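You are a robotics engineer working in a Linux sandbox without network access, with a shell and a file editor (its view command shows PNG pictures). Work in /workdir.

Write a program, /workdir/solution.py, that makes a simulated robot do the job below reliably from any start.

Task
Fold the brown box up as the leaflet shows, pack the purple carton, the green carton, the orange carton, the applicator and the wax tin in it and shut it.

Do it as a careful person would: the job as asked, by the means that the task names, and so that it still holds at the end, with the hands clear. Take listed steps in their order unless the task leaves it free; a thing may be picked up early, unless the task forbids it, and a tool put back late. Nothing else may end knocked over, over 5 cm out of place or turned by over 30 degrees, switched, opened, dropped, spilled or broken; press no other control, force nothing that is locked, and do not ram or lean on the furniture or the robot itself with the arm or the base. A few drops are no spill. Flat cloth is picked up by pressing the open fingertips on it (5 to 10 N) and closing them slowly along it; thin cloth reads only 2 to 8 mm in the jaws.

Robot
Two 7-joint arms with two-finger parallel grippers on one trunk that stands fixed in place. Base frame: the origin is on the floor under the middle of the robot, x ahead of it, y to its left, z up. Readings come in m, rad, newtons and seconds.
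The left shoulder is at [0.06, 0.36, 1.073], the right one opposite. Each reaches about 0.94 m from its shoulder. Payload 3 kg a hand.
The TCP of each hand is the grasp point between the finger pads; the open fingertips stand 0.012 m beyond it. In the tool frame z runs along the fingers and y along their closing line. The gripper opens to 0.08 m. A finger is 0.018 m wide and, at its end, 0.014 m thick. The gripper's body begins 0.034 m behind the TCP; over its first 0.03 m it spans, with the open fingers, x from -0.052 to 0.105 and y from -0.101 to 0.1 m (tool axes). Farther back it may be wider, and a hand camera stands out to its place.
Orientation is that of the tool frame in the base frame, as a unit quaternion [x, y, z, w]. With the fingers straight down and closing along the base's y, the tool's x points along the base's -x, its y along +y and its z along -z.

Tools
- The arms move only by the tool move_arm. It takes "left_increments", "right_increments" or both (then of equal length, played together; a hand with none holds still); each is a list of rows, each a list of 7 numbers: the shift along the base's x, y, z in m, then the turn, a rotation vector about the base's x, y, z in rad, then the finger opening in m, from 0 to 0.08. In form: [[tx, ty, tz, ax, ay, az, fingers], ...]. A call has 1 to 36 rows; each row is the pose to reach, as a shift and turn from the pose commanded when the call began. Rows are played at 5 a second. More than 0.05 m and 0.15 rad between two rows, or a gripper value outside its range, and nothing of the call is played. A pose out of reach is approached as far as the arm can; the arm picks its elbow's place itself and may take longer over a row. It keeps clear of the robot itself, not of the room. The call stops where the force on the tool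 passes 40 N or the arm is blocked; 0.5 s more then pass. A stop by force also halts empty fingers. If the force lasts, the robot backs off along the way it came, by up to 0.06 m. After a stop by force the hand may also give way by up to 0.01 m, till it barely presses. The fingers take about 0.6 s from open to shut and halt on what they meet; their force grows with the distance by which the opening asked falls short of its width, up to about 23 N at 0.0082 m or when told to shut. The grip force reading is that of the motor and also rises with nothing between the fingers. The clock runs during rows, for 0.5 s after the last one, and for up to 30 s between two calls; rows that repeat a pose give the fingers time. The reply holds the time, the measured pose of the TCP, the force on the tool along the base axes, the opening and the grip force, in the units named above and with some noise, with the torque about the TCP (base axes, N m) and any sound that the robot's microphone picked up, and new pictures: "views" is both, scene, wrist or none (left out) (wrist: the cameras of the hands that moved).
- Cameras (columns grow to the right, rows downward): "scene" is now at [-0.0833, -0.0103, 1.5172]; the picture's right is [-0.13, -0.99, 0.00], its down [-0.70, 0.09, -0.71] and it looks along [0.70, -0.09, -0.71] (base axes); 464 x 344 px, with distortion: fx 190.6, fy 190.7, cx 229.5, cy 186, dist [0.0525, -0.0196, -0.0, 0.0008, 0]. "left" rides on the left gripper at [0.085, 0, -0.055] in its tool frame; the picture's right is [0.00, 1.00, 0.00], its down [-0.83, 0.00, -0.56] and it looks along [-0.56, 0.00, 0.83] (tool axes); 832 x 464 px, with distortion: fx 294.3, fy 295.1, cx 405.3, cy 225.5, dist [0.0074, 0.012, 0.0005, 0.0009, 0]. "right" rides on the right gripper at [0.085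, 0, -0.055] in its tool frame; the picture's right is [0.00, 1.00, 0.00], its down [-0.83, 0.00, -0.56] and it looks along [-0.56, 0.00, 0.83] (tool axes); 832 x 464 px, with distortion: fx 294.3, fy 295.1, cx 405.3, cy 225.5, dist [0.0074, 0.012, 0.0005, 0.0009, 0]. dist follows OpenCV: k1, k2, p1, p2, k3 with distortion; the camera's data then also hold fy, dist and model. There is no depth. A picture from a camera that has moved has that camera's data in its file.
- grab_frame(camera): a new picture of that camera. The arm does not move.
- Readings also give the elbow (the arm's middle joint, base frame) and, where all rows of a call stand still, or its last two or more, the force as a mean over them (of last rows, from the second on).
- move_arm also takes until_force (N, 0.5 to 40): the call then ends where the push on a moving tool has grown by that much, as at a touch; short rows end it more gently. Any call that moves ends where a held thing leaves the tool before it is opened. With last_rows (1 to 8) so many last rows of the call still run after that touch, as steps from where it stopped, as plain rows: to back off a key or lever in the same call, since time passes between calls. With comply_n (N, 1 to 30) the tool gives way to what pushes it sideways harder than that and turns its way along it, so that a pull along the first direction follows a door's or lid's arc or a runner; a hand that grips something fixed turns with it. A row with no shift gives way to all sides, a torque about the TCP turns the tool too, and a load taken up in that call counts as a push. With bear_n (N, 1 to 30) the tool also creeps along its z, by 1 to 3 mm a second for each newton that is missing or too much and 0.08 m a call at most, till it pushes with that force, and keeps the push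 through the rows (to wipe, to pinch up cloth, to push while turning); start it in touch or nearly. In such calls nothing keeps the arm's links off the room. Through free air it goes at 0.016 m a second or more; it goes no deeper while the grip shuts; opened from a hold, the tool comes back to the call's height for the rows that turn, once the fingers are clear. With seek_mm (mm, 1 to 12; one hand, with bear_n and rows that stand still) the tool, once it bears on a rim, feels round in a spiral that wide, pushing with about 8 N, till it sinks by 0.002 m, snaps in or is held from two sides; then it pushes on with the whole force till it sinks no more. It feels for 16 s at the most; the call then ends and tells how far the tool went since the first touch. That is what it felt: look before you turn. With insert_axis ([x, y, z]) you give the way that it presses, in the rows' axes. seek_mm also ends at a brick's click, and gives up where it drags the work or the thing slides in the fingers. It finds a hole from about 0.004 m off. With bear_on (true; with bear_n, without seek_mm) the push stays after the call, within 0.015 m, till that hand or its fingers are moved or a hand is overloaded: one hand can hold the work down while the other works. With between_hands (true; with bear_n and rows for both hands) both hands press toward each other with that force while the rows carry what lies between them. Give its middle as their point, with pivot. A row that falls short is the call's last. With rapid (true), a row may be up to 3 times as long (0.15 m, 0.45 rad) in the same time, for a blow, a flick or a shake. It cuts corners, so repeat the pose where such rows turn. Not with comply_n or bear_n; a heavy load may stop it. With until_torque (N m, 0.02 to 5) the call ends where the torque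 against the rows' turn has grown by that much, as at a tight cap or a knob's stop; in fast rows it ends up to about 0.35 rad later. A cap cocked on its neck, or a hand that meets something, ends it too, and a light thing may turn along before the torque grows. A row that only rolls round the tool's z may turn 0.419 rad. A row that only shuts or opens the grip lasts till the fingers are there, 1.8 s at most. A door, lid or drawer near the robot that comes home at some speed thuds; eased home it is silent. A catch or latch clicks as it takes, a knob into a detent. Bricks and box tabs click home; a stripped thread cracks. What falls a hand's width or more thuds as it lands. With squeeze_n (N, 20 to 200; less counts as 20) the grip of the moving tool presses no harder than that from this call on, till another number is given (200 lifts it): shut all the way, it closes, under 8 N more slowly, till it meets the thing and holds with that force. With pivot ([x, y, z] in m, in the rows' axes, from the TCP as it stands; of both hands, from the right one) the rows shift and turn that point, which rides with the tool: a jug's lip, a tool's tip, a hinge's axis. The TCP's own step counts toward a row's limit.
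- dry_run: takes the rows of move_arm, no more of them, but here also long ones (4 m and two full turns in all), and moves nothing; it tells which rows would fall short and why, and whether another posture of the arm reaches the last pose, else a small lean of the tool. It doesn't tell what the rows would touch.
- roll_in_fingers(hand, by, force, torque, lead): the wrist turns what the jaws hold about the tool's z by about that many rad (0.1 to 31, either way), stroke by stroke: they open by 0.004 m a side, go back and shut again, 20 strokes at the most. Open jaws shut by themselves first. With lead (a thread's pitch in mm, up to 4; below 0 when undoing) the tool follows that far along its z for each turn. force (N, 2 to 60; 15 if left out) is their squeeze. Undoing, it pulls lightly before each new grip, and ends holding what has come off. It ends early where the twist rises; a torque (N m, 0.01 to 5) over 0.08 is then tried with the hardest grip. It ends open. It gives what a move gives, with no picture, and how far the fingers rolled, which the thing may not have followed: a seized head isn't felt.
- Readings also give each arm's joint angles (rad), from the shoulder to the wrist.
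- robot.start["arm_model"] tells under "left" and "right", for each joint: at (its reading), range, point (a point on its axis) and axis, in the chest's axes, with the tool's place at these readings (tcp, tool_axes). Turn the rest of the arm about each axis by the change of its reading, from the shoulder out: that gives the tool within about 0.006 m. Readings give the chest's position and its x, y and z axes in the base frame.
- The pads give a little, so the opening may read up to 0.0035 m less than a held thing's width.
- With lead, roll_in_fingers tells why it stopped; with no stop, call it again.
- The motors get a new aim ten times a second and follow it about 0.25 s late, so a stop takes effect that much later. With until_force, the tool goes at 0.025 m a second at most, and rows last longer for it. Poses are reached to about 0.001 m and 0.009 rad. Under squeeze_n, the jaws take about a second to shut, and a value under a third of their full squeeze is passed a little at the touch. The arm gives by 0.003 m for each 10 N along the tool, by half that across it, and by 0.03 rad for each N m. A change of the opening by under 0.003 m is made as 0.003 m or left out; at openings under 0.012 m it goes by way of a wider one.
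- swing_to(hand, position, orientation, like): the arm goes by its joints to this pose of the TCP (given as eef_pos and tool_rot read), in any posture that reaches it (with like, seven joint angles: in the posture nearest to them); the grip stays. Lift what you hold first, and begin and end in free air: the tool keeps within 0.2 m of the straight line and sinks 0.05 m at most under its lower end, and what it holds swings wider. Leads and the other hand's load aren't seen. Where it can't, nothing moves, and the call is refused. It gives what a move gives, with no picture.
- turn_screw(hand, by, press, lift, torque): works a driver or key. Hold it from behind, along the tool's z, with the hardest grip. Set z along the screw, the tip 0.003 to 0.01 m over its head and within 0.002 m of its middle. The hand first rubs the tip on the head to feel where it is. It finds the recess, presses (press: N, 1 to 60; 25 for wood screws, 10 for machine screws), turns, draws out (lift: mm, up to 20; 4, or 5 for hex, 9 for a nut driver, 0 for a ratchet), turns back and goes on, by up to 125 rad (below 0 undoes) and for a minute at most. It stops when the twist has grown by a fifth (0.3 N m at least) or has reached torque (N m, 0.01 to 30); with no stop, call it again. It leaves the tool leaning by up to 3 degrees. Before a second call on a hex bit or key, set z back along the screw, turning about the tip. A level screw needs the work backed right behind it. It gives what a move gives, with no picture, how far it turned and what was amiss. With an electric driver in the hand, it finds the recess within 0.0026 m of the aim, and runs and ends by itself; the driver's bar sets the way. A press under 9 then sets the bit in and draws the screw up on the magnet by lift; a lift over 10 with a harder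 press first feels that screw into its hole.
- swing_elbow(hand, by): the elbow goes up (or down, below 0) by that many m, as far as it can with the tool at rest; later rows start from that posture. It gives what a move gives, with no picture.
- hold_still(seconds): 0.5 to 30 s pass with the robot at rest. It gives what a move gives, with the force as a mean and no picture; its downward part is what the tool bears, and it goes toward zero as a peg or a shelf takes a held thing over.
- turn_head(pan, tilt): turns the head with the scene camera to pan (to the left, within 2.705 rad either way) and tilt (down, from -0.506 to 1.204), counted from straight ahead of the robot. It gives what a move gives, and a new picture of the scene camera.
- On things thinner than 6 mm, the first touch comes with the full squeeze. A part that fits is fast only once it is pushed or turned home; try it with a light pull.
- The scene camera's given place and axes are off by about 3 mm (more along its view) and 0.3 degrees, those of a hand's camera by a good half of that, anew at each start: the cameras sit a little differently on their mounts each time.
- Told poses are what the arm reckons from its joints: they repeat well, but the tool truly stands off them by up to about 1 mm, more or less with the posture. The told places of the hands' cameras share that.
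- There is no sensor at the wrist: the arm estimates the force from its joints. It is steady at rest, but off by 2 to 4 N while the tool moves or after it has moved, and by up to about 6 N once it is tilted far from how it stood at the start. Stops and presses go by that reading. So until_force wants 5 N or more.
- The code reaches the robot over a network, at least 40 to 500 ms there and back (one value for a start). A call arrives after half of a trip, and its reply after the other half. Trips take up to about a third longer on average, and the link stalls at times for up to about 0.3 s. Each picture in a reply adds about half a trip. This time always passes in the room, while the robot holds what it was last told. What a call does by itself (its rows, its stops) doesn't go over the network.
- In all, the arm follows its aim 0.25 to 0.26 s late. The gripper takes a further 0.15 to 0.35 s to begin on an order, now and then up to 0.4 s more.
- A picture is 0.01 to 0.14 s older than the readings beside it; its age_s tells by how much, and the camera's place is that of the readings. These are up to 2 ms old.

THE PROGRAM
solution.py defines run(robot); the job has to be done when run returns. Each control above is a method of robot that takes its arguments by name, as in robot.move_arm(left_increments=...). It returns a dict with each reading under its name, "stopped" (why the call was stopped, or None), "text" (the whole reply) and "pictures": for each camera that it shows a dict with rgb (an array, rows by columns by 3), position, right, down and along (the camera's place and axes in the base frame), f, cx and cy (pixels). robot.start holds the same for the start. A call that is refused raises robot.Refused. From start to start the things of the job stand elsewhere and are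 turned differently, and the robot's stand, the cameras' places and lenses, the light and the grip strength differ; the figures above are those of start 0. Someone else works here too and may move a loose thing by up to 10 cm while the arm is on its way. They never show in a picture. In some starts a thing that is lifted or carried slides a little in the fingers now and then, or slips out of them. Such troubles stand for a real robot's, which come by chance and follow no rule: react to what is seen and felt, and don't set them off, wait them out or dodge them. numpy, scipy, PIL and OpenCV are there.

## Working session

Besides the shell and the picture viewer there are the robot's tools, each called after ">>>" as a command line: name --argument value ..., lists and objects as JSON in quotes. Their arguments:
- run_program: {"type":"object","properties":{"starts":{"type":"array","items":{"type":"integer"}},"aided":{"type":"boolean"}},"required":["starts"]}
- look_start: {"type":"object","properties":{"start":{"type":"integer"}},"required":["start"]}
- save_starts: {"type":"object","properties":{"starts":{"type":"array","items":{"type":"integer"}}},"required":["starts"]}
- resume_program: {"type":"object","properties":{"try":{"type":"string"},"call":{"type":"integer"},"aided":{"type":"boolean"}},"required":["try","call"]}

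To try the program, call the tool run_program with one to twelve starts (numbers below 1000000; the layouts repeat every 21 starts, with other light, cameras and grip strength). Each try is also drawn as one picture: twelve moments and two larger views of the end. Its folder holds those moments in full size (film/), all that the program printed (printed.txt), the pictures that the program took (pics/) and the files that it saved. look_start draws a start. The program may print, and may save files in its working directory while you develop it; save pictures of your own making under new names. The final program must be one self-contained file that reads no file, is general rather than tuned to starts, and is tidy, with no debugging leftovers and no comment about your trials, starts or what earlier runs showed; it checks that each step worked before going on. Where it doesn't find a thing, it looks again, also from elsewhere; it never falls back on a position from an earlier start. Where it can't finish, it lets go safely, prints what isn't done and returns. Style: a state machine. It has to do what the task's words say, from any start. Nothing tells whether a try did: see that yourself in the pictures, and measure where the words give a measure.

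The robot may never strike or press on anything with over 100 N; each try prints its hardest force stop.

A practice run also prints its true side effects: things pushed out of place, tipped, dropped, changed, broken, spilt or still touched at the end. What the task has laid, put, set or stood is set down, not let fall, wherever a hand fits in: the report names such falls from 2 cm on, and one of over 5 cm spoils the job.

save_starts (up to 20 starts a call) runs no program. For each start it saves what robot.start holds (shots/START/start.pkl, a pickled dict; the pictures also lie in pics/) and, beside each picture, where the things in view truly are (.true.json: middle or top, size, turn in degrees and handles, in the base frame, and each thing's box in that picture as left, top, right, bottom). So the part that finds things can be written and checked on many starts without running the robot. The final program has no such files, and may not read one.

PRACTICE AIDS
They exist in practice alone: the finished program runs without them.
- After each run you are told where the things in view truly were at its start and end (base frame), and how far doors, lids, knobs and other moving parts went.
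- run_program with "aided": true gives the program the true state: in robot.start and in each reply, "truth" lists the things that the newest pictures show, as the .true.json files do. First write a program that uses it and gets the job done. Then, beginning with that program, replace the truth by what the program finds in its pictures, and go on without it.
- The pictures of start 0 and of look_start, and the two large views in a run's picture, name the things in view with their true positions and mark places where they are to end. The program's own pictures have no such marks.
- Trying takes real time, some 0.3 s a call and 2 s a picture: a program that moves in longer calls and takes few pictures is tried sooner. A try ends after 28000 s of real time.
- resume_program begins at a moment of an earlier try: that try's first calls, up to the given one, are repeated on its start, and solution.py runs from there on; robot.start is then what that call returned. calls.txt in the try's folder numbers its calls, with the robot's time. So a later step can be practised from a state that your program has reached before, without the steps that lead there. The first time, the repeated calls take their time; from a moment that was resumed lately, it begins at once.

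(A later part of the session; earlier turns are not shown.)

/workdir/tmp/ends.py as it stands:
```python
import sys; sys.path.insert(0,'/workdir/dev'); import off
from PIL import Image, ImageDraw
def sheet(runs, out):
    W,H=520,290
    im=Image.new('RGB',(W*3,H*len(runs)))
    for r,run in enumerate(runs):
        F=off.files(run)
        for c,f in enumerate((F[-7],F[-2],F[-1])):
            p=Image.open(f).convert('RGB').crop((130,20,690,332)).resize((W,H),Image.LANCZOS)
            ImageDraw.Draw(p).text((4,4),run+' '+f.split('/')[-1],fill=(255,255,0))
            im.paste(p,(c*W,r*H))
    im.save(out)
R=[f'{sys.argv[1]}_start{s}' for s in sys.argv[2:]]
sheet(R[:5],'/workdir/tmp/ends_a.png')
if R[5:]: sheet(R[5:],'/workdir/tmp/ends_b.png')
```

```bash
cd /workdir; cmp solution.py keep/final_v5.py && echo same; wc -c runs/122_*/printed.txt; python3 tmp/ends.py 122 77 78 79 80 81 82 83 85 86 88
```

```text
same
0 runs/122_start77/printed.txt
0 runs/122_start78/printed.txt
0 runs/122_start79/printed.txt
0 runs/122_start80/printed.txt
0 runs/122_start81/printed.txt
0 runs/122_start82/printed.txt
0 runs/122_start83/printed.txt
0 runs/122_start85/printed.txt
0 runs/122_start86/printed.txt
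0 runs/122_start88/printed.txt
0 total
```

View /workdir/tmp/ends_a.png

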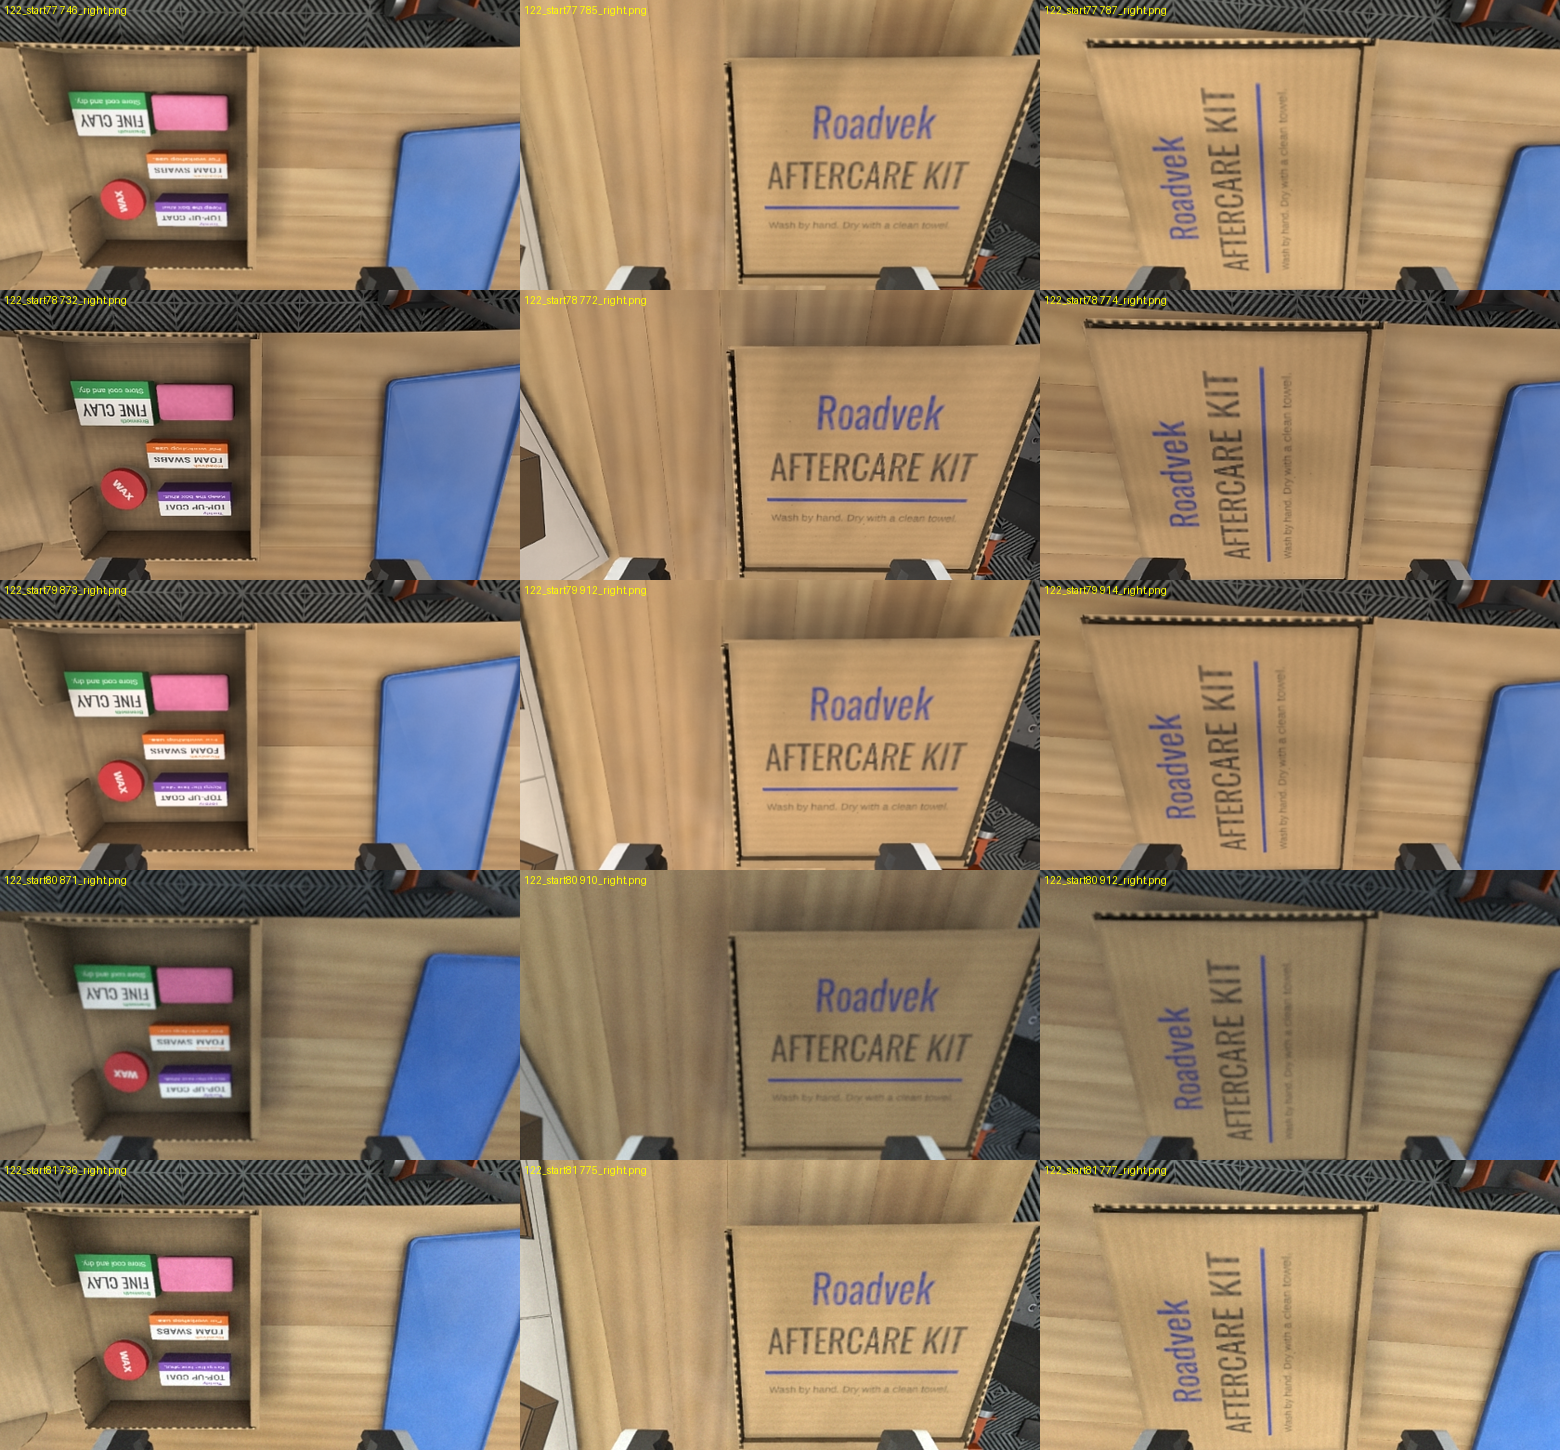

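View /workdir/tmp/ends_b.png

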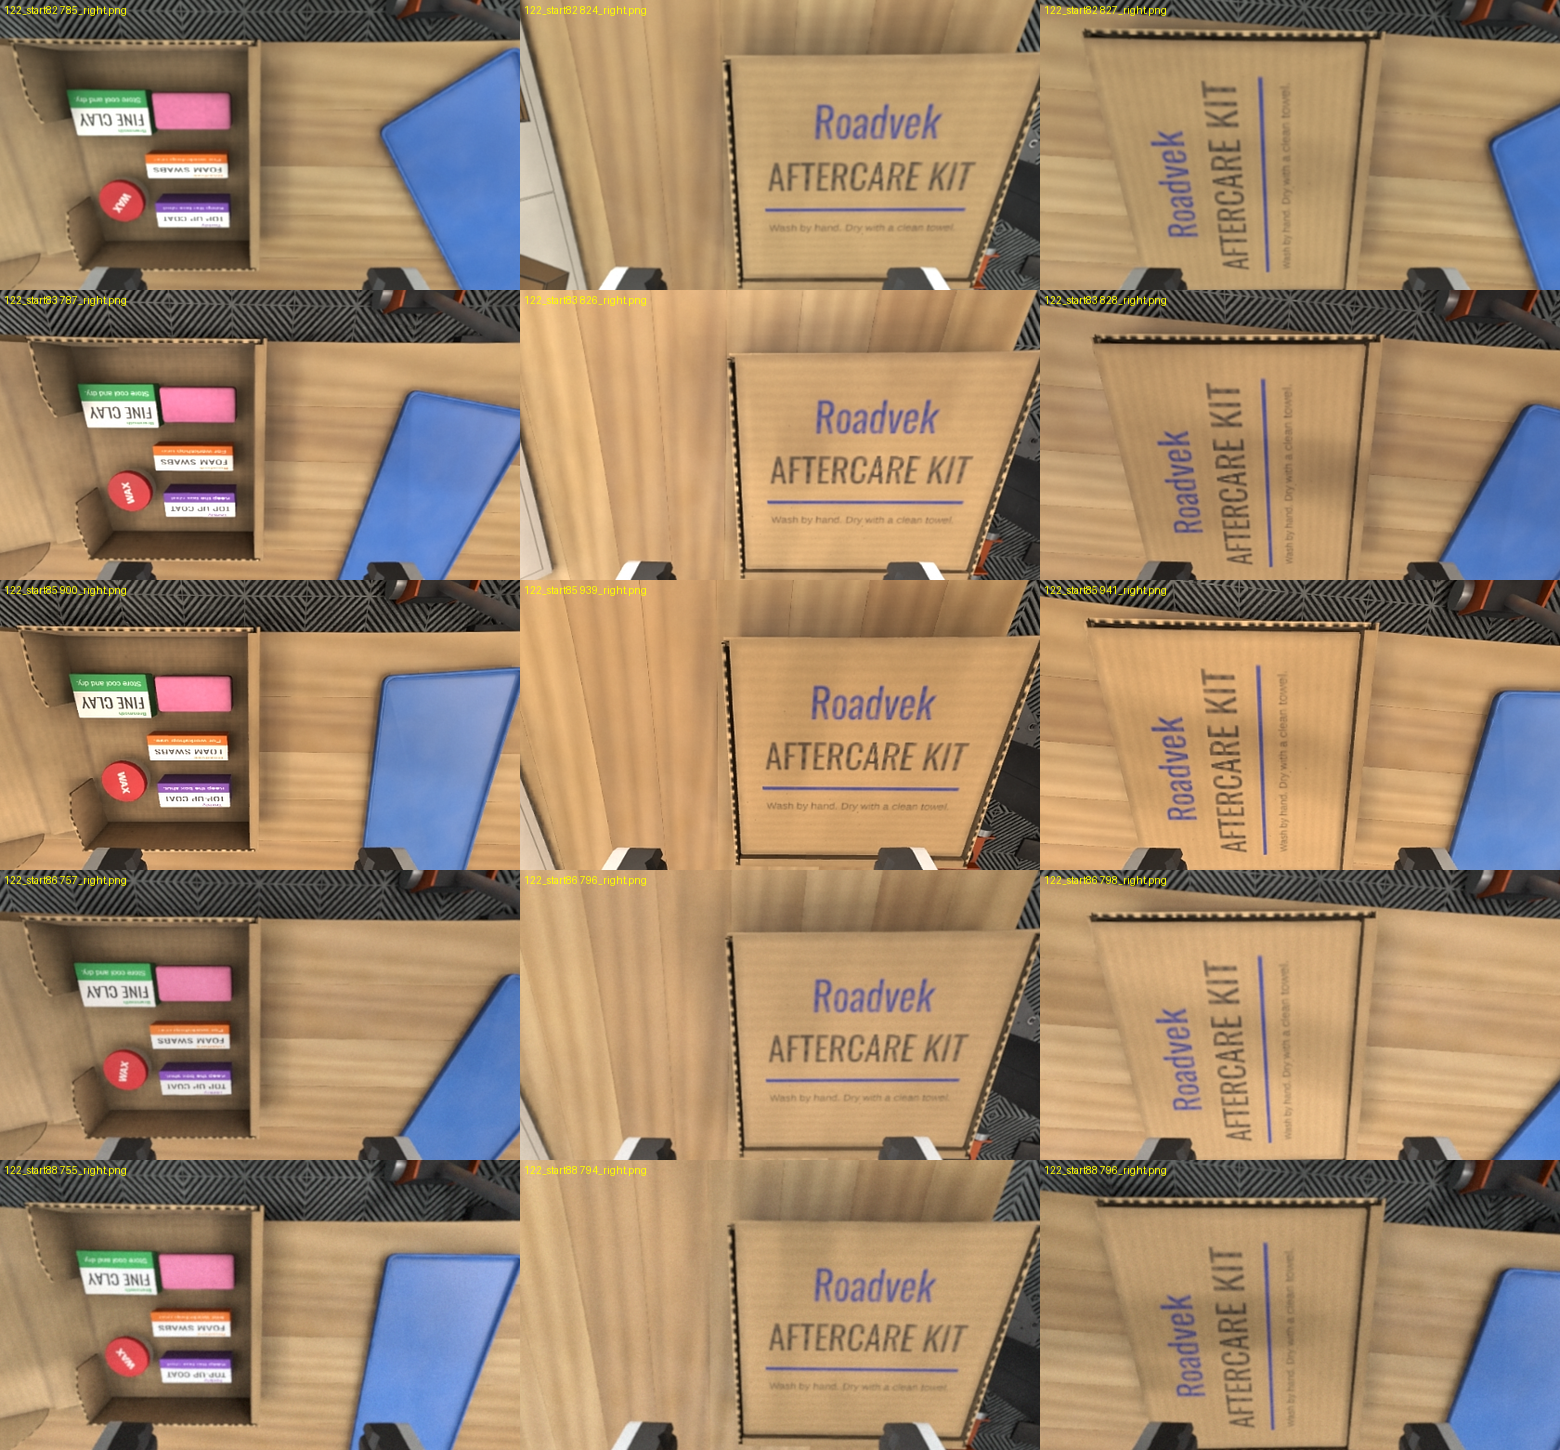

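```bash
cd /workdir; for s in 89 90 92 93 94 95 96 97 126 108 112; do ls -d runs/*_start$s 2>/dev/null; done; ls shots | tr '\n' ' '
```

```text
0 1 10 11 12 13 14 15 16 17 18 19 2 3 4 5 6 7 8 9 
```

>>> run_program --starts '[89,90,92,93,94,95,96,97,126,108,112]' --aided false

```text
start 89: the program ran to its end; ended at 2379 s after 695 calls; force stops 2, the hardest at 40 N; side effects: none; picture: runs/123_start89/film.png
truly, at the start (base frame, m): brown box middle [0.728, -0.324, 0.741], turned 170.0 degrees; purple carton middle [0.627, -0.011, 0.757], turned -76.0 degrees; brown box inside top [0.728, -0.326, 0.743], turned 170.0 degrees; green carton middle [0.69, 0.005, 0.753], turned -76.0 degrees; orange carton middle [0.752, 0.02, 0.754], turned -76.0 degrees; applicator middle [0.809, 0.035, 0.755], turned -76.0 degrees; wax tin middle [0.872, 0.051, 0.754], turned -76.0 degrees; brown box right back ear middle [0.582, -0.418, 0.741], turned to 0.0 degrees (shut 90.0, open 0.0); brown box right side middle [0.602, -0.303, 0.741], turned to 0.0 degrees (shut 90.0, open 0.0); brown box right lid wing middle [0.572, -0.536, 0.741], turned to 0.0 degrees (shut 90.0, open 0.0); blue goods tray middle [0.748, 0.019, 0.744], turned -76.0 degrees; brown box back wall middle [0.708, -0.441, 0.741], turned to -0.0 degrees (shut 90.0, open 0.0); brown box right front ear middle [0.622, -0.187, 0.741], turned to -0.0 degrees (shut 90.0, open 0.0); brown box lid middle [0.689, -0.552, 0.741], turned to 0.0 degrees (shut 90.0, open 0.0); brown box front wall middle [0.748, -0.208, 0.741], turned to -0.0 degrees (shut 90.0, open 0.0); brown box wall top middle [0.753, -0.178, 0.741], turned to -0.0 degrees (shut 90.0, open 0.0)
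truly, at the end (base frame, m): wax tin middle [0.683, -0.341, 0.753], turned -146.0 degrees; brown box back wall middle [0.647, -0.384, 0.768], turned to 90.5 degrees (shut 90.0, open 0.0); teal towel middle [0.697, -0.77, 0.758], its own corners [[0.713, -0.762, 0.742], [0.76, -0.85, 0.741], [0.713, -0.801, 0.789], [0.586, -0.703, 0.741]], 28% lying open; brown box right lid wing middle [0.542, -0.302, 0.772], turned to 88.0 degrees (shut 90.0, open 0.0); brown box right side middle [0.538, -0.301, 0.768], turned to 89.4 degrees (shut 90.0, open 0.0); brown box lid middle [0.64, -0.297, 0.793], turned to 90.4 degrees (shut 90.0, open 0.0)
truly, parts that move: brown box right back ear turns from 90 (shut) to 0 (open) degrees: 0 at the start, -14.3 to 149.1 on the way, 90 at the end; brown box right side turns from 90 (shut) to 0 (open) degrees: 0 at the start, 0 to 141.6 on the way, 89.4 at the end; brown box right lid wing turns from 90 (shut) to 0 (open) degrees: 0 at the start, 0 to 102.5 on the way, 88 at the end; brown box back wall turns from 90 (shut) to 0 (open) degrees: -0 at the start, -0.4 to 90.5 on the way, 90.5 at the end; brown box right front ear turns from 90 (shut) to 0 (open) degrees: -0 at the start, -14.4 to 132.2 on the way, 89.6 at the end; brown box lid turns from 90 (shut) to 0 (open) degrees: 0 at the start, -0.8 to 90.4 on the way, 90.4 at the end; brown box front wall turns from 90 (shut) to 0 (open) degrees: -0 at the start, -0.2 to 90.5 on the way, 89.5 at the end; brown box wall top turns from 90 (shut) to 0 (open) degrees: -0 at the start, -0 to 129 on the way, 90.9 at the end

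start 90: the program ran to its end; ended at 2064 s after 701 calls; force stops 1, the hardest at 40 N; side effects: none; picture: runs/123_start90/film.png
truly, at the start (base frame, m): brown box middle [0.703, -0.117, 0.741], turned -164.0 degrees; purple carton middle [0.848, 0.216, 0.757], turned 107.0 degrees; brown box inside top [0.703, -0.118, 0.743], turned -164.0 degrees; green carton middle [0.786, 0.197, 0.753], turned 107.0 degrees; orange carton middle [0.724, 0.178, 0.754], turned 107.0 degrees; applicator middle [0.668, 0.161, 0.755], turned 107.0 degrees; wax tin middle [0.606, 0.142, 0.754], turned 107.0 degrees; brown box right back ear middle [0.612, -0.265, 0.741], turned to 0.0 degrees (shut 90.0, open 0.0); brown box right side middle [0.579, -0.152, 0.741], turned to 0.0 degrees (shut 90.0, open 0.0); brown box back wall middle [0.735, -0.23, 0.741], turned to -0.0 degrees (shut 90.0, open 0.0); brown box right lid wing middle [0.653, -0.375, 0.741], turned to 0.0 degrees (shut 90.0, open 0.0); brown box right front ear middle [0.547, -0.039, 0.741], turned to -0.0 degrees (shut 90.0, open 0.0); brown box lid middle [0.766, -0.339, 0.741], turned to 0.0 degrees (shut 90.0, open 0.0); blue goods tray middle [0.728, 0.179, 0.744], turned 107.0 degrees; brown box front wall middle [0.67, -0.003, 0.741], turned to -0.0 degrees (shut 90.0, open 0.0); brown box wall top middle [0.662, 0.026, 0.741], turned to -0.0 degrees (shut 90.0, open 0.0)
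truly, at the end (base frame, m): brown box middle [0.643, -0.187, 0.741], turned -177.0 degrees; wax tin middle [0.686, -0.235, 0.753], turned 125.0 degrees; teal towel middle [0.698, -0.67, 0.759], its own corners [[0.714, -0.663, 0.741], [0.76, -0.75, 0.741], [0.714, -0.702, 0.791], [0.599, -0.574, 0.741]], 29% lying open; blue goods tray middle [0.729, 0.179, 0.744], turned 107.0 degrees; brown box back wall middle [0.648, -0.278, 0.768], turned to 90.5 degrees (shut 90.0, open 0.0)
truly, parts that move: brown box right back ear turns from 90 (shut) to 0 (open) degrees: 0 at the start, -20.1 to 151.3 on the way, 90 at the end; brown box right side turns from 90 (shut) to 0 (open) degrees: 0 at the start, 0 to 143.6 on the way, 89.3 at the end; brown box back wall turns from 90 (shut) to 0 (open) degrees: -0 at the start, -1.3 to 90.5 on the way, 90.5 at the end; brown box right lid wing turns from 90 (shut) to 0 (open) degrees: 0 at the start, 0 to 95.9 on the way, 88 at the end; brown box right front ear turns from 90 (shut) to 0 (open) degrees: -0 at the start, -20.2 to 138.6 on the way, 89.6 at the end; brown box lid turns from 90 (shut) to 0 (open) degrees: 0 at the start, -0.8 to 90.7 on the way, 90.7 at the end; brown box front wall turns from 90 (shut) to 0 (open) degrees: -0 at the start, -0.2 to 90.5 on the way, 89.5 at the end; brown box wall top turns from 90 (shut) to 0 (open) degrees: -0 at the start, -0.1 to 111.4 on the way, 90.1 at the end

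start 92: the program ran to its end; ended at 2487 s after 799 calls; force stops 1, the hardest at 40 N; side effects: none; picture: runs/123_start92/film.png
truly, at the start (base frame, m): brown box middle [0.679, -0.132, 0.741], turned 171.0 degrees; purple carton middle [0.687, 0.262, 0.757], turned -98.0 degrees; brown box inside top [0.679, -0.134, 0.743], turned 171.0 degrees; green carton middle [0.751, 0.253, 0.753], turned -98.0 degrees; orange carton middle [0.814, 0.243, 0.754], turned -98.0 degrees; applicator middle [0.873, 0.235, 0.755], turned -98.0 degrees; wax tin middle [0.937, 0.225, 0.754], turned -98.0 degrees; brown box back wall middle [0.661, -0.249, 0.741], turned to -0.0 degrees (shut 90.0, open 0.0); brown box right side middle [0.553, -0.112, 0.741], turned to 0.0 degrees (shut 90.0, open 0.0); brown box right back ear middle [0.535, -0.228, 0.741], turned to 0.0 degrees (shut 90.0, open 0.0); brown box front wall middle [0.698, -0.015, 0.741], turned to -0.0 degrees (shut 90.0, open 0.0); brown box left side middle [0.806, -0.152, 0.741], turned to 0.0 degrees (shut 90.0, open 0.0); brown box right front ear middle [0.571, 0.004, 0.741], turned to -0.0 degrees (shut 90.0, open 0.0); brown box left back ear middle [0.788, -0.268, 0.741], turned to 0.0 degrees (shut 90.0, open 0.0); brown box wall top middle [0.702, 0.014, 0.741], turned to -0.0 degrees (shut 90.0, open 0.0); brown box lid middle [0.643, -0.361, 0.741], turned to 0.0 degrees (shut 90.0, open 0.0)
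truly, at the end (base frame, m): wax tin middle [0.674, -0.218, 0.753], turned -169.0 degrees; teal towel middle [0.698, -0.621, 0.759], its own corners [[0.714, -0.613, 0.741], [0.76, -0.7, 0.741], [0.714, -0.652, 0.791], [0.595, -0.531, 0.741]], 29% lying open; brown box back wall middle [0.636, -0.261, 0.768], turned to 90.5 degrees (shut 90.0, open 0.0)
truly, parts that move: brown box back wall turns from 90 (shut) to 0 (open) degrees: -0 at the start, -1.2 to 90.5 on the way, 90.5 at the end; brown box right side turns from 90 (shut) to 0 (open) degrees: 0 at the start, 0 to 143.8 on the way, 89.6 at the end; brown box right back ear turns from 90 (shut) to 0 (open) degrees: 0 at the start, -20.8 to 148.1 on the way, 90 at the end; brown box front wall turns from 90 (shut) to 0 (open) degrees: -0 at the start, -0.8 to 90.5 on the way, 89.5 at the end; brown box left side turns from 90 (shut) to 0 (open) degrees: 0 at the start, 0 to 141.3 on the way, 89.4 at the end; brown box right front ear turns from 90 (shut) to 0 (open) degrees: -0 at the start, -20.8 to 140.7 on the way, 89.6 at the end; brown box left back ear turns from 90 (shut) to 0 (open) degrees: 0 at the start, -11.2 to 144.9 on the way, 90 at the end; brown box wall top turns from 90 (shut) to 0 (open) degrees: -0 at the start, -0.1 to 108.5 on the way, 90.6 at the end

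start 93: the program ran to its end; ended at 2178 s after 646 calls; force stops 0; side effects: none; picture: runs/123_start93/film.png
truly, at the start (base frame, m): brown box middle [0.683, -0.227, 0.741], turned -171.0 degrees; purple carton middle [0.586, 0.068, 0.757], turned -85.0 degrees; brown box inside top [0.683, -0.229, 0.743], turned -171.0 degrees; green carton middle [0.65, 0.074, 0.753], turned -85.0 degrees; orange carton middle [0.714, 0.08, 0.754], turned -85.0 degrees; applicator middle [0.773, 0.086, 0.755], turned -85.0 degrees; wax tin middle [0.838, 0.092, 0.754], turned -85.0 degrees; brown box right side middle [0.556, -0.247, 0.741], turned to 0.0 degrees (shut 90.0, open 0.0); brown box right front ear middle [0.538, -0.13, 0.741], turned to -0.0 degrees (shut 90.0, open 0.0); brown box front wall middle [0.665, -0.11, 0.741], turned to -0.0 degrees (shut 90.0, open 0.0); brown box right back ear middle [0.574, -0.363, 0.741], turned to 0.0 degrees (shut 90.0, open 0.0); brown box wall top middle [0.66, -0.08, 0.741], turned to -0.0 degrees (shut 90.0, open 0.0); brown box inner wall middle [0.656, -0.051, 0.741], turned to -0.0 degrees (shut 90.0, open 0.0); brown box back wall middle [0.701, -0.344, 0.741], turned to -0.0 degrees (shut 90.0, open 0.0); brown box left side middle [0.809, -0.207, 0.741], turned to 0.0 degrees (shut 90.0, open 0.0); brown box left front ear middle [0.791, -0.091, 0.741], turned to -0.0 degrees (shut 90.0, open 0.0)
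truly, at the end (base frame, m): brown box middle [0.641, -0.208, 0.741], turned -175.0 degrees; wax tin middle [0.685, -0.256, 0.753], turned 40.0 degrees; teal towel middle [0.698, -0.77, 0.759], its own corners [[0.714, -0.763, 0.741], [0.76, -0.85, 0.741], [0.714, -0.802, 0.791], [0.6, -0.674, 0.741]], 29% lying open; brown box back wall middle [0.649, -0.299, 0.768], turned to 90.5 degrees (shut 90.0, open 0.0)
truly, parts that move: brown box right side turns from 90 (shut) to 0 (open) degrees: 0 at the start, 0 to 143.1 on the way, 89.3 at the end; brown box right front ear turns from 90 (shut) to 0 (open) degrees: -0 at the start, -18.8 to 141.4 on the way, 89.6 at the end; brown box front wall turns from 90 (shut) to 0 (open) degrees: -0 at the start, -0.2 to 90.5 on the way, 89.5 at the end; brown box right back ear turns from 90 (shut) to 0 (open) degrees: 0 at the start, -18.8 to 151.1 on the way, 90 at the end; brown box wall top turns from 90 (shut) to 0 (open) degrees: -0 at the start, -0.1 to 128.6 on the way, 91.4 at the end; brown box inner wall turns from 90 (shut) to 0 (open) degrees: -0 at the start, -2.9 to 108.7 on the way, 87.8 at the end; brown box back wall turns from 90 (shut) to 0 (open) degrees: -0 at the start, -1.7 to 90.5 on the way, 90.5 at the end; brown box left side turns from 90 (shut) to 0 (open) degrees: 0 at the start, 0 to 141.3 on the way, 89.3 at the end

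start 94: the simulator could not run this start; take another

start 95: the program ran to its end; ended at 2196 s after 710 calls; force stops 1, the hardest at 40 N; side effects: none; picture: runs/123_start95/film.png
truly, at the start (base frame, m): brown box middle [0.697, -0.196, 0.741], turned 165.0 degrees; purple carton middle [0.591, 0.213, 0.757], turned -102.0 degrees; brown box inside top [0.697, -0.197, 0.743], turned 165.0 degrees; green carton middle [0.654, 0.2, 0.753], turned -102.0 degrees; orange carton middle [0.717, 0.186, 0.754], turned -102.0 degrees; applicator middle [0.775, 0.174, 0.755], turned -102.0 degrees; wax tin middle [0.838, 0.16, 0.754], turned -102.0 degrees; blue goods tray middle [0.713, 0.187, 0.744], turned -102.0 degrees; brown box right side middle [0.573, -0.162, 0.741], turned to 0.0 degrees (shut 90.0, open 0.0); brown box right back ear middle [0.543, -0.276, 0.741], turned to 0.0 degrees (shut 90.0, open 0.0); brown box right front ear middle [0.604, -0.049, 0.741], turned to -0.0 degrees (shut 90.0, open 0.0); brown box back wall middle [0.666, -0.31, 0.741], turned to -0.0 degrees (shut 90.0, open 0.0); brown box inner wall middle [0.743, -0.024, 0.741], turned to 0.0 degrees (shut 90.0, open 0.0); brown box right lid wing middle [0.522, -0.391, 0.741], turned to 0.0 degrees (shut 90.0, open 0.0); brown box front wall middle [0.728, -0.081, 0.741], turned to -0.0 degrees (shut 90.0, open 0.0); brown box wall top middle [0.736, -0.053, 0.741], turned to -0.0 degrees (shut 90.0, open 0.0)
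truly, at the end (base frame, m): brown box middle [0.641, -0.188, 0.741], turned -176.0 degrees; wax tin middle [0.684, -0.236, 0.753], turned -23.0 degrees; teal towel middle [0.698, -0.72, 0.759], its own corners [[0.714, -0.712, 0.741], [0.76, -0.799, 0.741], [0.715, -0.752, 0.791], [0.6, -0.623, 0.741]], 29% lying open; blue goods tray middle [0.713, 0.187, 0.744], turned -102.0 degrees; brown box back wall middle [0.648, -0.279, 0.768], turned to 90.3 degrees (shut 90.0, open 0.0)
truly, parts that move: brown box right side turns from 90 (shut) to 0 (open) degrees: 0 at the start, 0 to 143.3 on the way, 89.4 at the end; brown box right back ear turns from 90 (shut) to 0 (open) degrees: 0 at the start, -19.6 to 149.8 on the way, 89.8 at the end; brown box right front ear turns from 90 (shut) to 0 (open) degrees: -0 at the start, -19.6 to 140.4 on the way, 89.6 at the end; brown box back wall turns from 90 (shut) to 0 (open) degrees: -0 at the start, -1.7 to 90.3 on the way, 90.3 at the end; brown box inner wall turns from 90 (shut) to 0 (open) degrees: 0 at the start, -2.8 to 109.4 on the way, 89.2 at the end; brown box right lid wing turns from 90 (shut) to 0 (open) degrees: 0 at the start, 0 to 98.7 on the way, 88 at the end; brown box front wall turns from 90 (shut) to 0 (open) degrees: -0 at the start, -0.1 to 90.5 on the way, 89.5 at the end; brown box wall top turns from 90 (shut) to 0 (open) degrees: -0 at the start, -0.1 to 110.2 on the way, 90 at the end

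start 96: the program ran to its end; ended at 2286 s after 744 calls; force stops 1, the hardest at 40 N; side effects: none; picture: runs/123_start96/film.png
truly, at the start (base frame, m): brown box middle [0.678, -0.055, 0.741], turned -178.0 degrees; purple carton middle [0.589, 0.243, 0.757], turned -92.0 degrees; brown box inside top [0.678, -0.057, 0.743], turned -178.0 degrees; green carton middle [0.654, 0.24, 0.753], turned -92.0 degrees; orange carton middle [0.718, 0.238, 0.754], turned -92.0 degrees; applicator middle [0.776, 0.235, 0.755], turned -92.0 degrees; wax tin middle [0.841, 0.233, 0.754], turned -92.0 degrees; brown box right side middle [0.55, -0.06, 0.741], turned to 0.0 degrees (shut 90.0, open 0.0); brown box right back ear middle [0.554, -0.177, 0.741], turned to 0.0 degrees (shut 90.0, open 0.0); brown box right front ear middle [0.546, 0.058, 0.741], turned to -0.0 degrees (shut 90.0, open 0.0); brown box back wall middle [0.682, -0.174, 0.741], turned to -0.0 degrees (shut 90.0, open 0.0); blue goods tray middle [0.714, 0.238, 0.744], turned -92.0 degrees; brown box front wall middle [0.674, 0.063, 0.741], turned to -0.0 degrees (shut 90.0, open 0.0); brown box right lid wing middle [0.568, -0.294, 0.741], turned to 0.0 degrees (shut 90.0, open 0.0); brown box wall top middle [0.673, 0.093, 0.741], turned to -0.0 degrees (shut 90.0, open 0.0); brown box inner wall middle [0.672, 0.122, 0.741], turned to -0.0 degrees (shut 90.0, open 0.0)
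truly, at the end (base frame, m): wax tin middle [0.682, -0.216, 0.753], turned -73.0 degrees; teal towel middle [0.698, -0.62, 0.759], its own corners [[0.714, -0.613, 0.741], [0.76, -0.7, 0.741], [0.714, -0.652, 0.791], [0.598, -0.526, 0.741]], 29% lying open; blue goods tray middle [0.714, 0.238, 0.744], turned -92.0 degrees; brown box back wall middle [0.644, -0.259, 0.768], turned to 90.5 degrees (shut 90.0, open 0.0)
truly, parts that move: brown box right side turns from 90 (shut) to 0 (open) degrees: 0 at the start, 0 to 143.6 on the way, 89.4 at the end; brown box right back ear turns from 90 (shut) to 0 (open) degrees: 0 at the start, -20.1 to 151.5 on the way, 90 at the end; brown box right front ear turns from 90 (shut) to 0 (open) degrees: -0 at the start, -20.2 to 139.1 on the way, 89.6 at the end; brown box back wall turns from 90 (shut) to 0 (open) degrees: -0 at the start, -1.9 to 90.5 on the way, 90.5 at the end; brown box front wall turns from 90 (shut) to 0 (open) degrees: -0 at the start, -0.2 to 90.5 on the way, 89.5 at the end; brown box right lid wing turns from 90 (shut) to 0 (open) degrees: 0 at the start, 0 to 93 on the way, 88 at the end; brown box wall top turns from 90 (shut) to 0 (open) degrees: -0 at the start, -0.1 to 134.5 on the way, 90.9 at the end; brown box inner wall turns from 90 (shut) to 0 (open) degrees: -0 at the start, -2.9 to 109.3 on the way, 88.3 at the end

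start 97: the program ran to its end; ended at 2240 s after 736 calls; force stops 2, the hardest at 40 N; side effects: none; picture: runs/123_start97/film.png
truly, at the start (base frame, m): brown box middle [0.676, -0.224, 0.741], turned -173.0 degrees; purple carton middle [0.589, 0.235, 0.757], turned -115.0 degrees; brown box inside top [0.676, -0.226, 0.743], turned -173.0 degrees; green carton middle [0.648, 0.207, 0.753], turned -115.0 degrees; orange carton middle [0.705, 0.18, 0.754], turned -115.0 degrees; applicator middle [0.759, 0.155, 0.755], turned -115.0 degrees; wax tin middle [0.818, 0.127, 0.754], turned -115.0 degrees; brown box right side middle [0.548, -0.239, 0.741], turned to 0.0 degrees (shut 90.0, open 0.0); brown box right front ear middle [0.535, -0.122, 0.741], turned to -0.0 degrees (shut 90.0, open 0.0); brown box right back ear middle [0.562, -0.356, 0.741], turned to 0.0 degrees (shut 90.0, open 0.0); brown box front wall middle [0.662, -0.107, 0.741], turned to -0.0 degrees (shut 90.0, open 0.0); blue goods tray middle [0.702, 0.182, 0.744], turned -115.0 degrees; brown box back wall middle [0.689, -0.342, 0.741], turned to -0.0 degrees (shut 90.0, open 0.0); brown box wall top middle [0.659, -0.077, 0.741], turned to -0.0 degrees (shut 90.0, open 0.0); brown box inner wall middle [0.655, -0.048, 0.741], turned to -0.0 degrees (shut 90.0, open 0.0); brown box right lid wing middle [0.586, -0.471, 0.741], turned to 0.0 degrees (shut 90.0, open 0.0)
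truly, at the end (base frame, m): brown box middle [0.641, -0.185, 0.741], turned -175.0 degrees; wax tin middle [0.685, -0.232, 0.753], turned -96.0 degrees; teal towel middle [0.698, -0.72, 0.759], its own corners [[0.714, -0.713, 0.741], [0.76, -0.8, 0.741], [0.714, -0.752, 0.791], [0.6, -0.624, 0.741]], 29% lying open; blue goods tray middle [0.702, 0.182, 0.744], turned -115.0 degrees; brown box back wall middle [0.648, -0.276, 0.768], turned to 90.5 degrees (shut 90.0, open 0.0)
truly, parts that move: brown box right side turns from 90 (shut) to 0 (open) degrees: 0 at the start, 0 to 142.2 on the way, 89.3 at the end; brown box right front ear turns from 90 (shut) to 0 (open) degrees: -0 at the start, -16.5 to 139.6 on the way, 89.6 at the end; brown box right back ear turns from 90 (shut) to 0 (open) degrees: 0 at the start, -16.5 to 153 on the way, 90 at the end; brown box front wall turns from 90 (shut) to 0 (open) degrees: -0 at the start, -0.8 to 90.5 on the way, 89.5 at the end; brown box back wall turns from 90 (shut) to 0 (open) degrees: -0 at the start, -1.3 to 90.5 on the way, 90.5 at the end; brown box wall top turns from 90 (shut) to 0 (open) degrees: -0 at the start, -0.1 to 96.9 on the way, 89.1 at the end; brown box inner wall turns from 90 (shut) to 0 (open) degrees: -0 at the start, -2.2 to 109.7 on the way, 90.1 at the end; brown box right lid wing turns from 90 (shut) to 0 (open) degrees: 0 at the start, 0 to 93.9 on the way, 88 at the end

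start 126: the program ran to its end; ended at 2046 s after 671 calls; force stops 1, the hardest at 40 N; side effects: none; picture: runs/123_start126/film.png
truly, at the start (base frame, m): brown box middle [0.702, -0.223, 0.741], turned 176.0 degrees; purple carton middle [0.873, 0.088, 0.757], turned 68.0 degrees; brown box inside top [0.702, -0.224, 0.743], turned 176.0 degrees; green carton middle [0.813, 0.113, 0.753], turned 68.0 degrees; orange carton middle [0.753, 0.137, 0.754], turned 68.0 degrees; applicator middle [0.699, 0.16, 0.755], turned 68.0 degrees; wax tin middle [0.639, 0.184, 0.754], turned 68.0 degrees; brown box right back ear middle [0.566, -0.331, 0.741], turned to 0.0 degrees (shut 90.0, open 0.0); brown box right side middle [0.574, -0.214, 0.741], turned to 0.0 degrees (shut 90.0, open 0.0); brown box back wall middle [0.694, -0.341, 0.741], turned to -0.0 degrees (shut 90.0, open 0.0); brown box right lid wing middle [0.568, -0.448, 0.741], turned to 0.0 degrees (shut 90.0, open 0.0); brown box lid middle [0.686, -0.453, 0.741], turned to 0.0 degrees (shut 90.0, open 0.0); brown box right front ear middle [0.583, -0.096, 0.741], turned to -0.0 degrees (shut 90.0, open 0.0); brown box front wall middle [0.711, -0.105, 0.741], turned to -0.0 degrees (shut 90.0, open 0.0); brown box left back ear middle [0.822, -0.349, 0.741], turned to 0.0 degrees (shut 90.0, open 0.0); brown box wall top middle [0.713, -0.075, 0.741], turned to -0.0 degrees (shut 90.0, open 0.0)
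truly, at the end (base frame, m): brown box middle [0.637, -0.186, 0.741], turned -176.0 degrees; wax tin middle [0.681, -0.236, 0.753], turned 85.0 degrees; teal towel middle [0.698, -0.77, 0.759], its own corners [[0.714, -0.763, 0.741], [0.76, -0.85, 0.741], [0.714, -0.802, 0.791], [0.6, -0.674, 0.741]], 29% lying open; brown box back wall middle [0.643, -0.277, 0.768], turned to 90.5 degrees (shut 90.0, open 0.0)
truly, parts that move: brown box right back ear turns from 90 (shut) to 0 (open) degrees: 0 at the start, -17.8 to 151.5 on the way, 90 at the end; brown box right side turns from 90 (shut) to 0 (open) degrees: 0 at the start, 0 to 142.7 on the way, 89.4 at the end; brown box back wall turns from 90 (shut) to 0 (open) degrees: -0 at the start, -1 to 90.5 on the way, 90.5 at the end; brown box right lid wing turns from 90 (shut) to 0 (open) degrees: 0 at the start, 0 to 100.4 on the way, 88 at the end; brown box lid turns from 90 (shut) to 0 (open) degrees: 0 at the start, -1.1 to 90.7 on the way, 90.7 at the end; brown box right front ear turns from 90 (shut) to 0 (open) degrees: -0 at the start, -17.8 to 138.8 on the way, 89.6 at the end; brown box front wall turns from 90 (shut) to 0 (open) degrees: -0 at the start, -0.1 to 90.5 on the way, 89.5 at the end; brown box left back ear turns from 90 (shut) to 0 (open) degrees: 0 at the start, -10 to 144.2 on the way, 90 at the end

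start 108: the program ran to its end; ended at 2145 s after 723 calls; force stops 1, the hardest at 40 N; side effects: none; picture: runs/123_start108/film.png
truly, at the start (base frame, m): brown box middle [0.728, -0.317, 0.741], turned -173.0 degrees; purple carton middle [0.851, 0.164, 0.757], turned 130.0 degrees; brown box inside top [0.728, -0.319, 0.743], turned -173.0 degrees; green carton middle [0.801, 0.122, 0.753], turned 130.0 degrees; orange carton middle [0.753, 0.081, 0.754], turned 130.0 degrees; applicator middle [0.708, 0.043, 0.755], turned 130.0 degrees; wax tin middle [0.658, 0.001, 0.754], turned 130.0 degrees; brown box right side middle [0.601, -0.333, 0.741], turned to 0.0 degrees (shut 90.0, open 0.0); brown box right back ear middle [0.615, -0.45, 0.741], turned to 0.0 degrees (shut 90.0, open 0.0); brown box right front ear middle [0.587, -0.216, 0.741], turned to -0.0 degrees (shut 90.0, open 0.0); brown box back wall middle [0.742, -0.435, 0.741], turned to -0.0 degrees (shut 90.0, open 0.0); brown box right lid wing middle [0.639, -0.565, 0.741], turned to 0.0 degrees (shut 90.0, open 0.0); brown box front wall middle [0.714, -0.2, 0.741], turned to -0.0 degrees (shut 90.0, open 0.0); brown box wall top middle [0.71, -0.17, 0.741], turned to -0.0 degrees (shut 90.0, open 0.0); brown box inner wall middle [0.706, -0.141, 0.741], turned to -0.0 degrees (shut 90.0, open 0.0); brown box lid middle [0.756, -0.547, 0.741], turned to 0.0 degrees (shut 90.0, open 0.0)
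truly, at the end (base frame, m): brown box middle [0.681, -0.279, 0.741], turned -176.0 degrees; green carton middle [0.638, -0.327, 0.752], turned 94.0 degrees; orange carton middle [0.683, -0.256, 0.753], turned 94.0 degrees; applicator middle [0.629, -0.25, 0.754], turned 93.0 degrees; wax tin middle [0.725, -0.326, 0.753], turned 149.0 degrees; brown box right back ear middle [0.616, -0.373, 0.768], turned to 90.0 degrees (shut 90.0, open 0.0); brown box back wall middle [0.688, -0.371, 0.768], turned to 90.5 degrees (shut 90.0, open 0.0); brown box right lid wing middle [0.584, -0.288, 0.772], turned to 88.0 degrees (shut 90.0, open 0.0); teal towel middle [0.748, -0.771, 0.759], its own corners [[0.764, -0.763, 0.741], [0.81, -0.85, 0.741], [0.764, -0.802, 0.791], [0.644, -0.687, 0.741]], 29% lying open; brown box right side middle [0.58, -0.287, 0.768], turned to 89.6 degrees (shut 90.0, open 0.0); brown box lid middle [0.682, -0.284, 0.793], turned to 90.8 degrees (shut 90.0, open 0.0)
truly, parts that move: brown box right side turns from 90 (shut) to 0 (open) degrees: 0 at the start, 0 to 143.1 on the way, 89.6 at the end; brown box right back ear turns from 90 (shut) to 0 (open) degrees: 0 at the start, -18.9 to 152 on the way, 90 at the end; brown box right front ear turns from 90 (shut) to 0 (open) degrees: -0 at the start, -19 to 132 on the way, 89.6 at the end; brown box back wall turns from 90 (shut) to 0 (open) degrees: -0 at the start, -1.3 to 90.5 on the way, 90.5 at the end; brown box right lid wing turns from 90 (shut) to 0 (open) degrees: 0 at the start, 0 to 103.9 on the way, 88 at the end; brown box front wall turns from 90 (shut) to 0 (open) degrees: -0 at the start, -0.1 to 90.5 on the way, 89.5 at the end; brown box wall top turns from 90 (shut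) to 0 (open) degrees: -0 at the start, -0.1 to 111.3 on the way, 90.3 at the end; brown box inner wall turns from 90 (shut) to 0 (open) degrees: -0 at the start, -2.2 to 109.8 on the way, 88.9 at the end

start 112: the simulator could not run this start; take another
```

```bash
cd /workdir; cmp solution.py keep/final_v5.py && echo same; ls -d runs/123_*; ls -la runs/123_start94 runs/123_start112 2>&1 | head -20; wc -c runs/123_*/printed.txt; python3 tmp/ends.py 123 89 90 92 93 95 96 97 126 108
```

```text
same
runs/123_start108
runs/123_start112
runs/123_start126
runs/123_start89
runs/123_start90
runs/123_start92
runs/123_start93
runs/123_start94
runs/123_start95
runs/123_start96
runs/123_start97
runs/123_start112:
total 124
drwxr-xr-x   4 agent agent   4096 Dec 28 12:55 .
drwxr-xr-x 224 agent agent  12288 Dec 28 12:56 ..
drwxr-xr-x   2 agent agent   4096 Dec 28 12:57 .link
drwxr-xr-x   2 agent agent   4096 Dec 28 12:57 pics
-rw-r--r--   1 agent agent      0 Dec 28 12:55 printed.txt
-rw-r--r--   1 agent agent 101170 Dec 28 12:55 solution.py

runs/123_start94:
total 124
drwxr-xr-x   4 agent agent   4096 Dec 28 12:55 .
drwxr-xr-x 224 agent agent  12288 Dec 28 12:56 ..
drwxr-xr-x   2 agent agent   4096 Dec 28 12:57 .link
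drwxr-xr-x   2 agent agent   4096 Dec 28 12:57 pics
-rw-r--r--   1 agent agent      0 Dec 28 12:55 printed.txt
-rw-r--r--   1 agent agent 101170 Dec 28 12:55 solution.py
0 runs/123_start108/printed.txt
0 runs/123_start112/printed.txt
0 runs/123_start126/printed.txt
0 runs/123_start89/printed.txt
0 runs/123_start90/printed.txt
0 runs/123_start92/printed.txt
0 runs/123_start93/printed.txt
0 runs/123_start94/printed.txt
0 runs/123_start95/printed.txt
0 runs/123_start96/printed.txt
0 runs/123_start97/printed.txt
0 total
```

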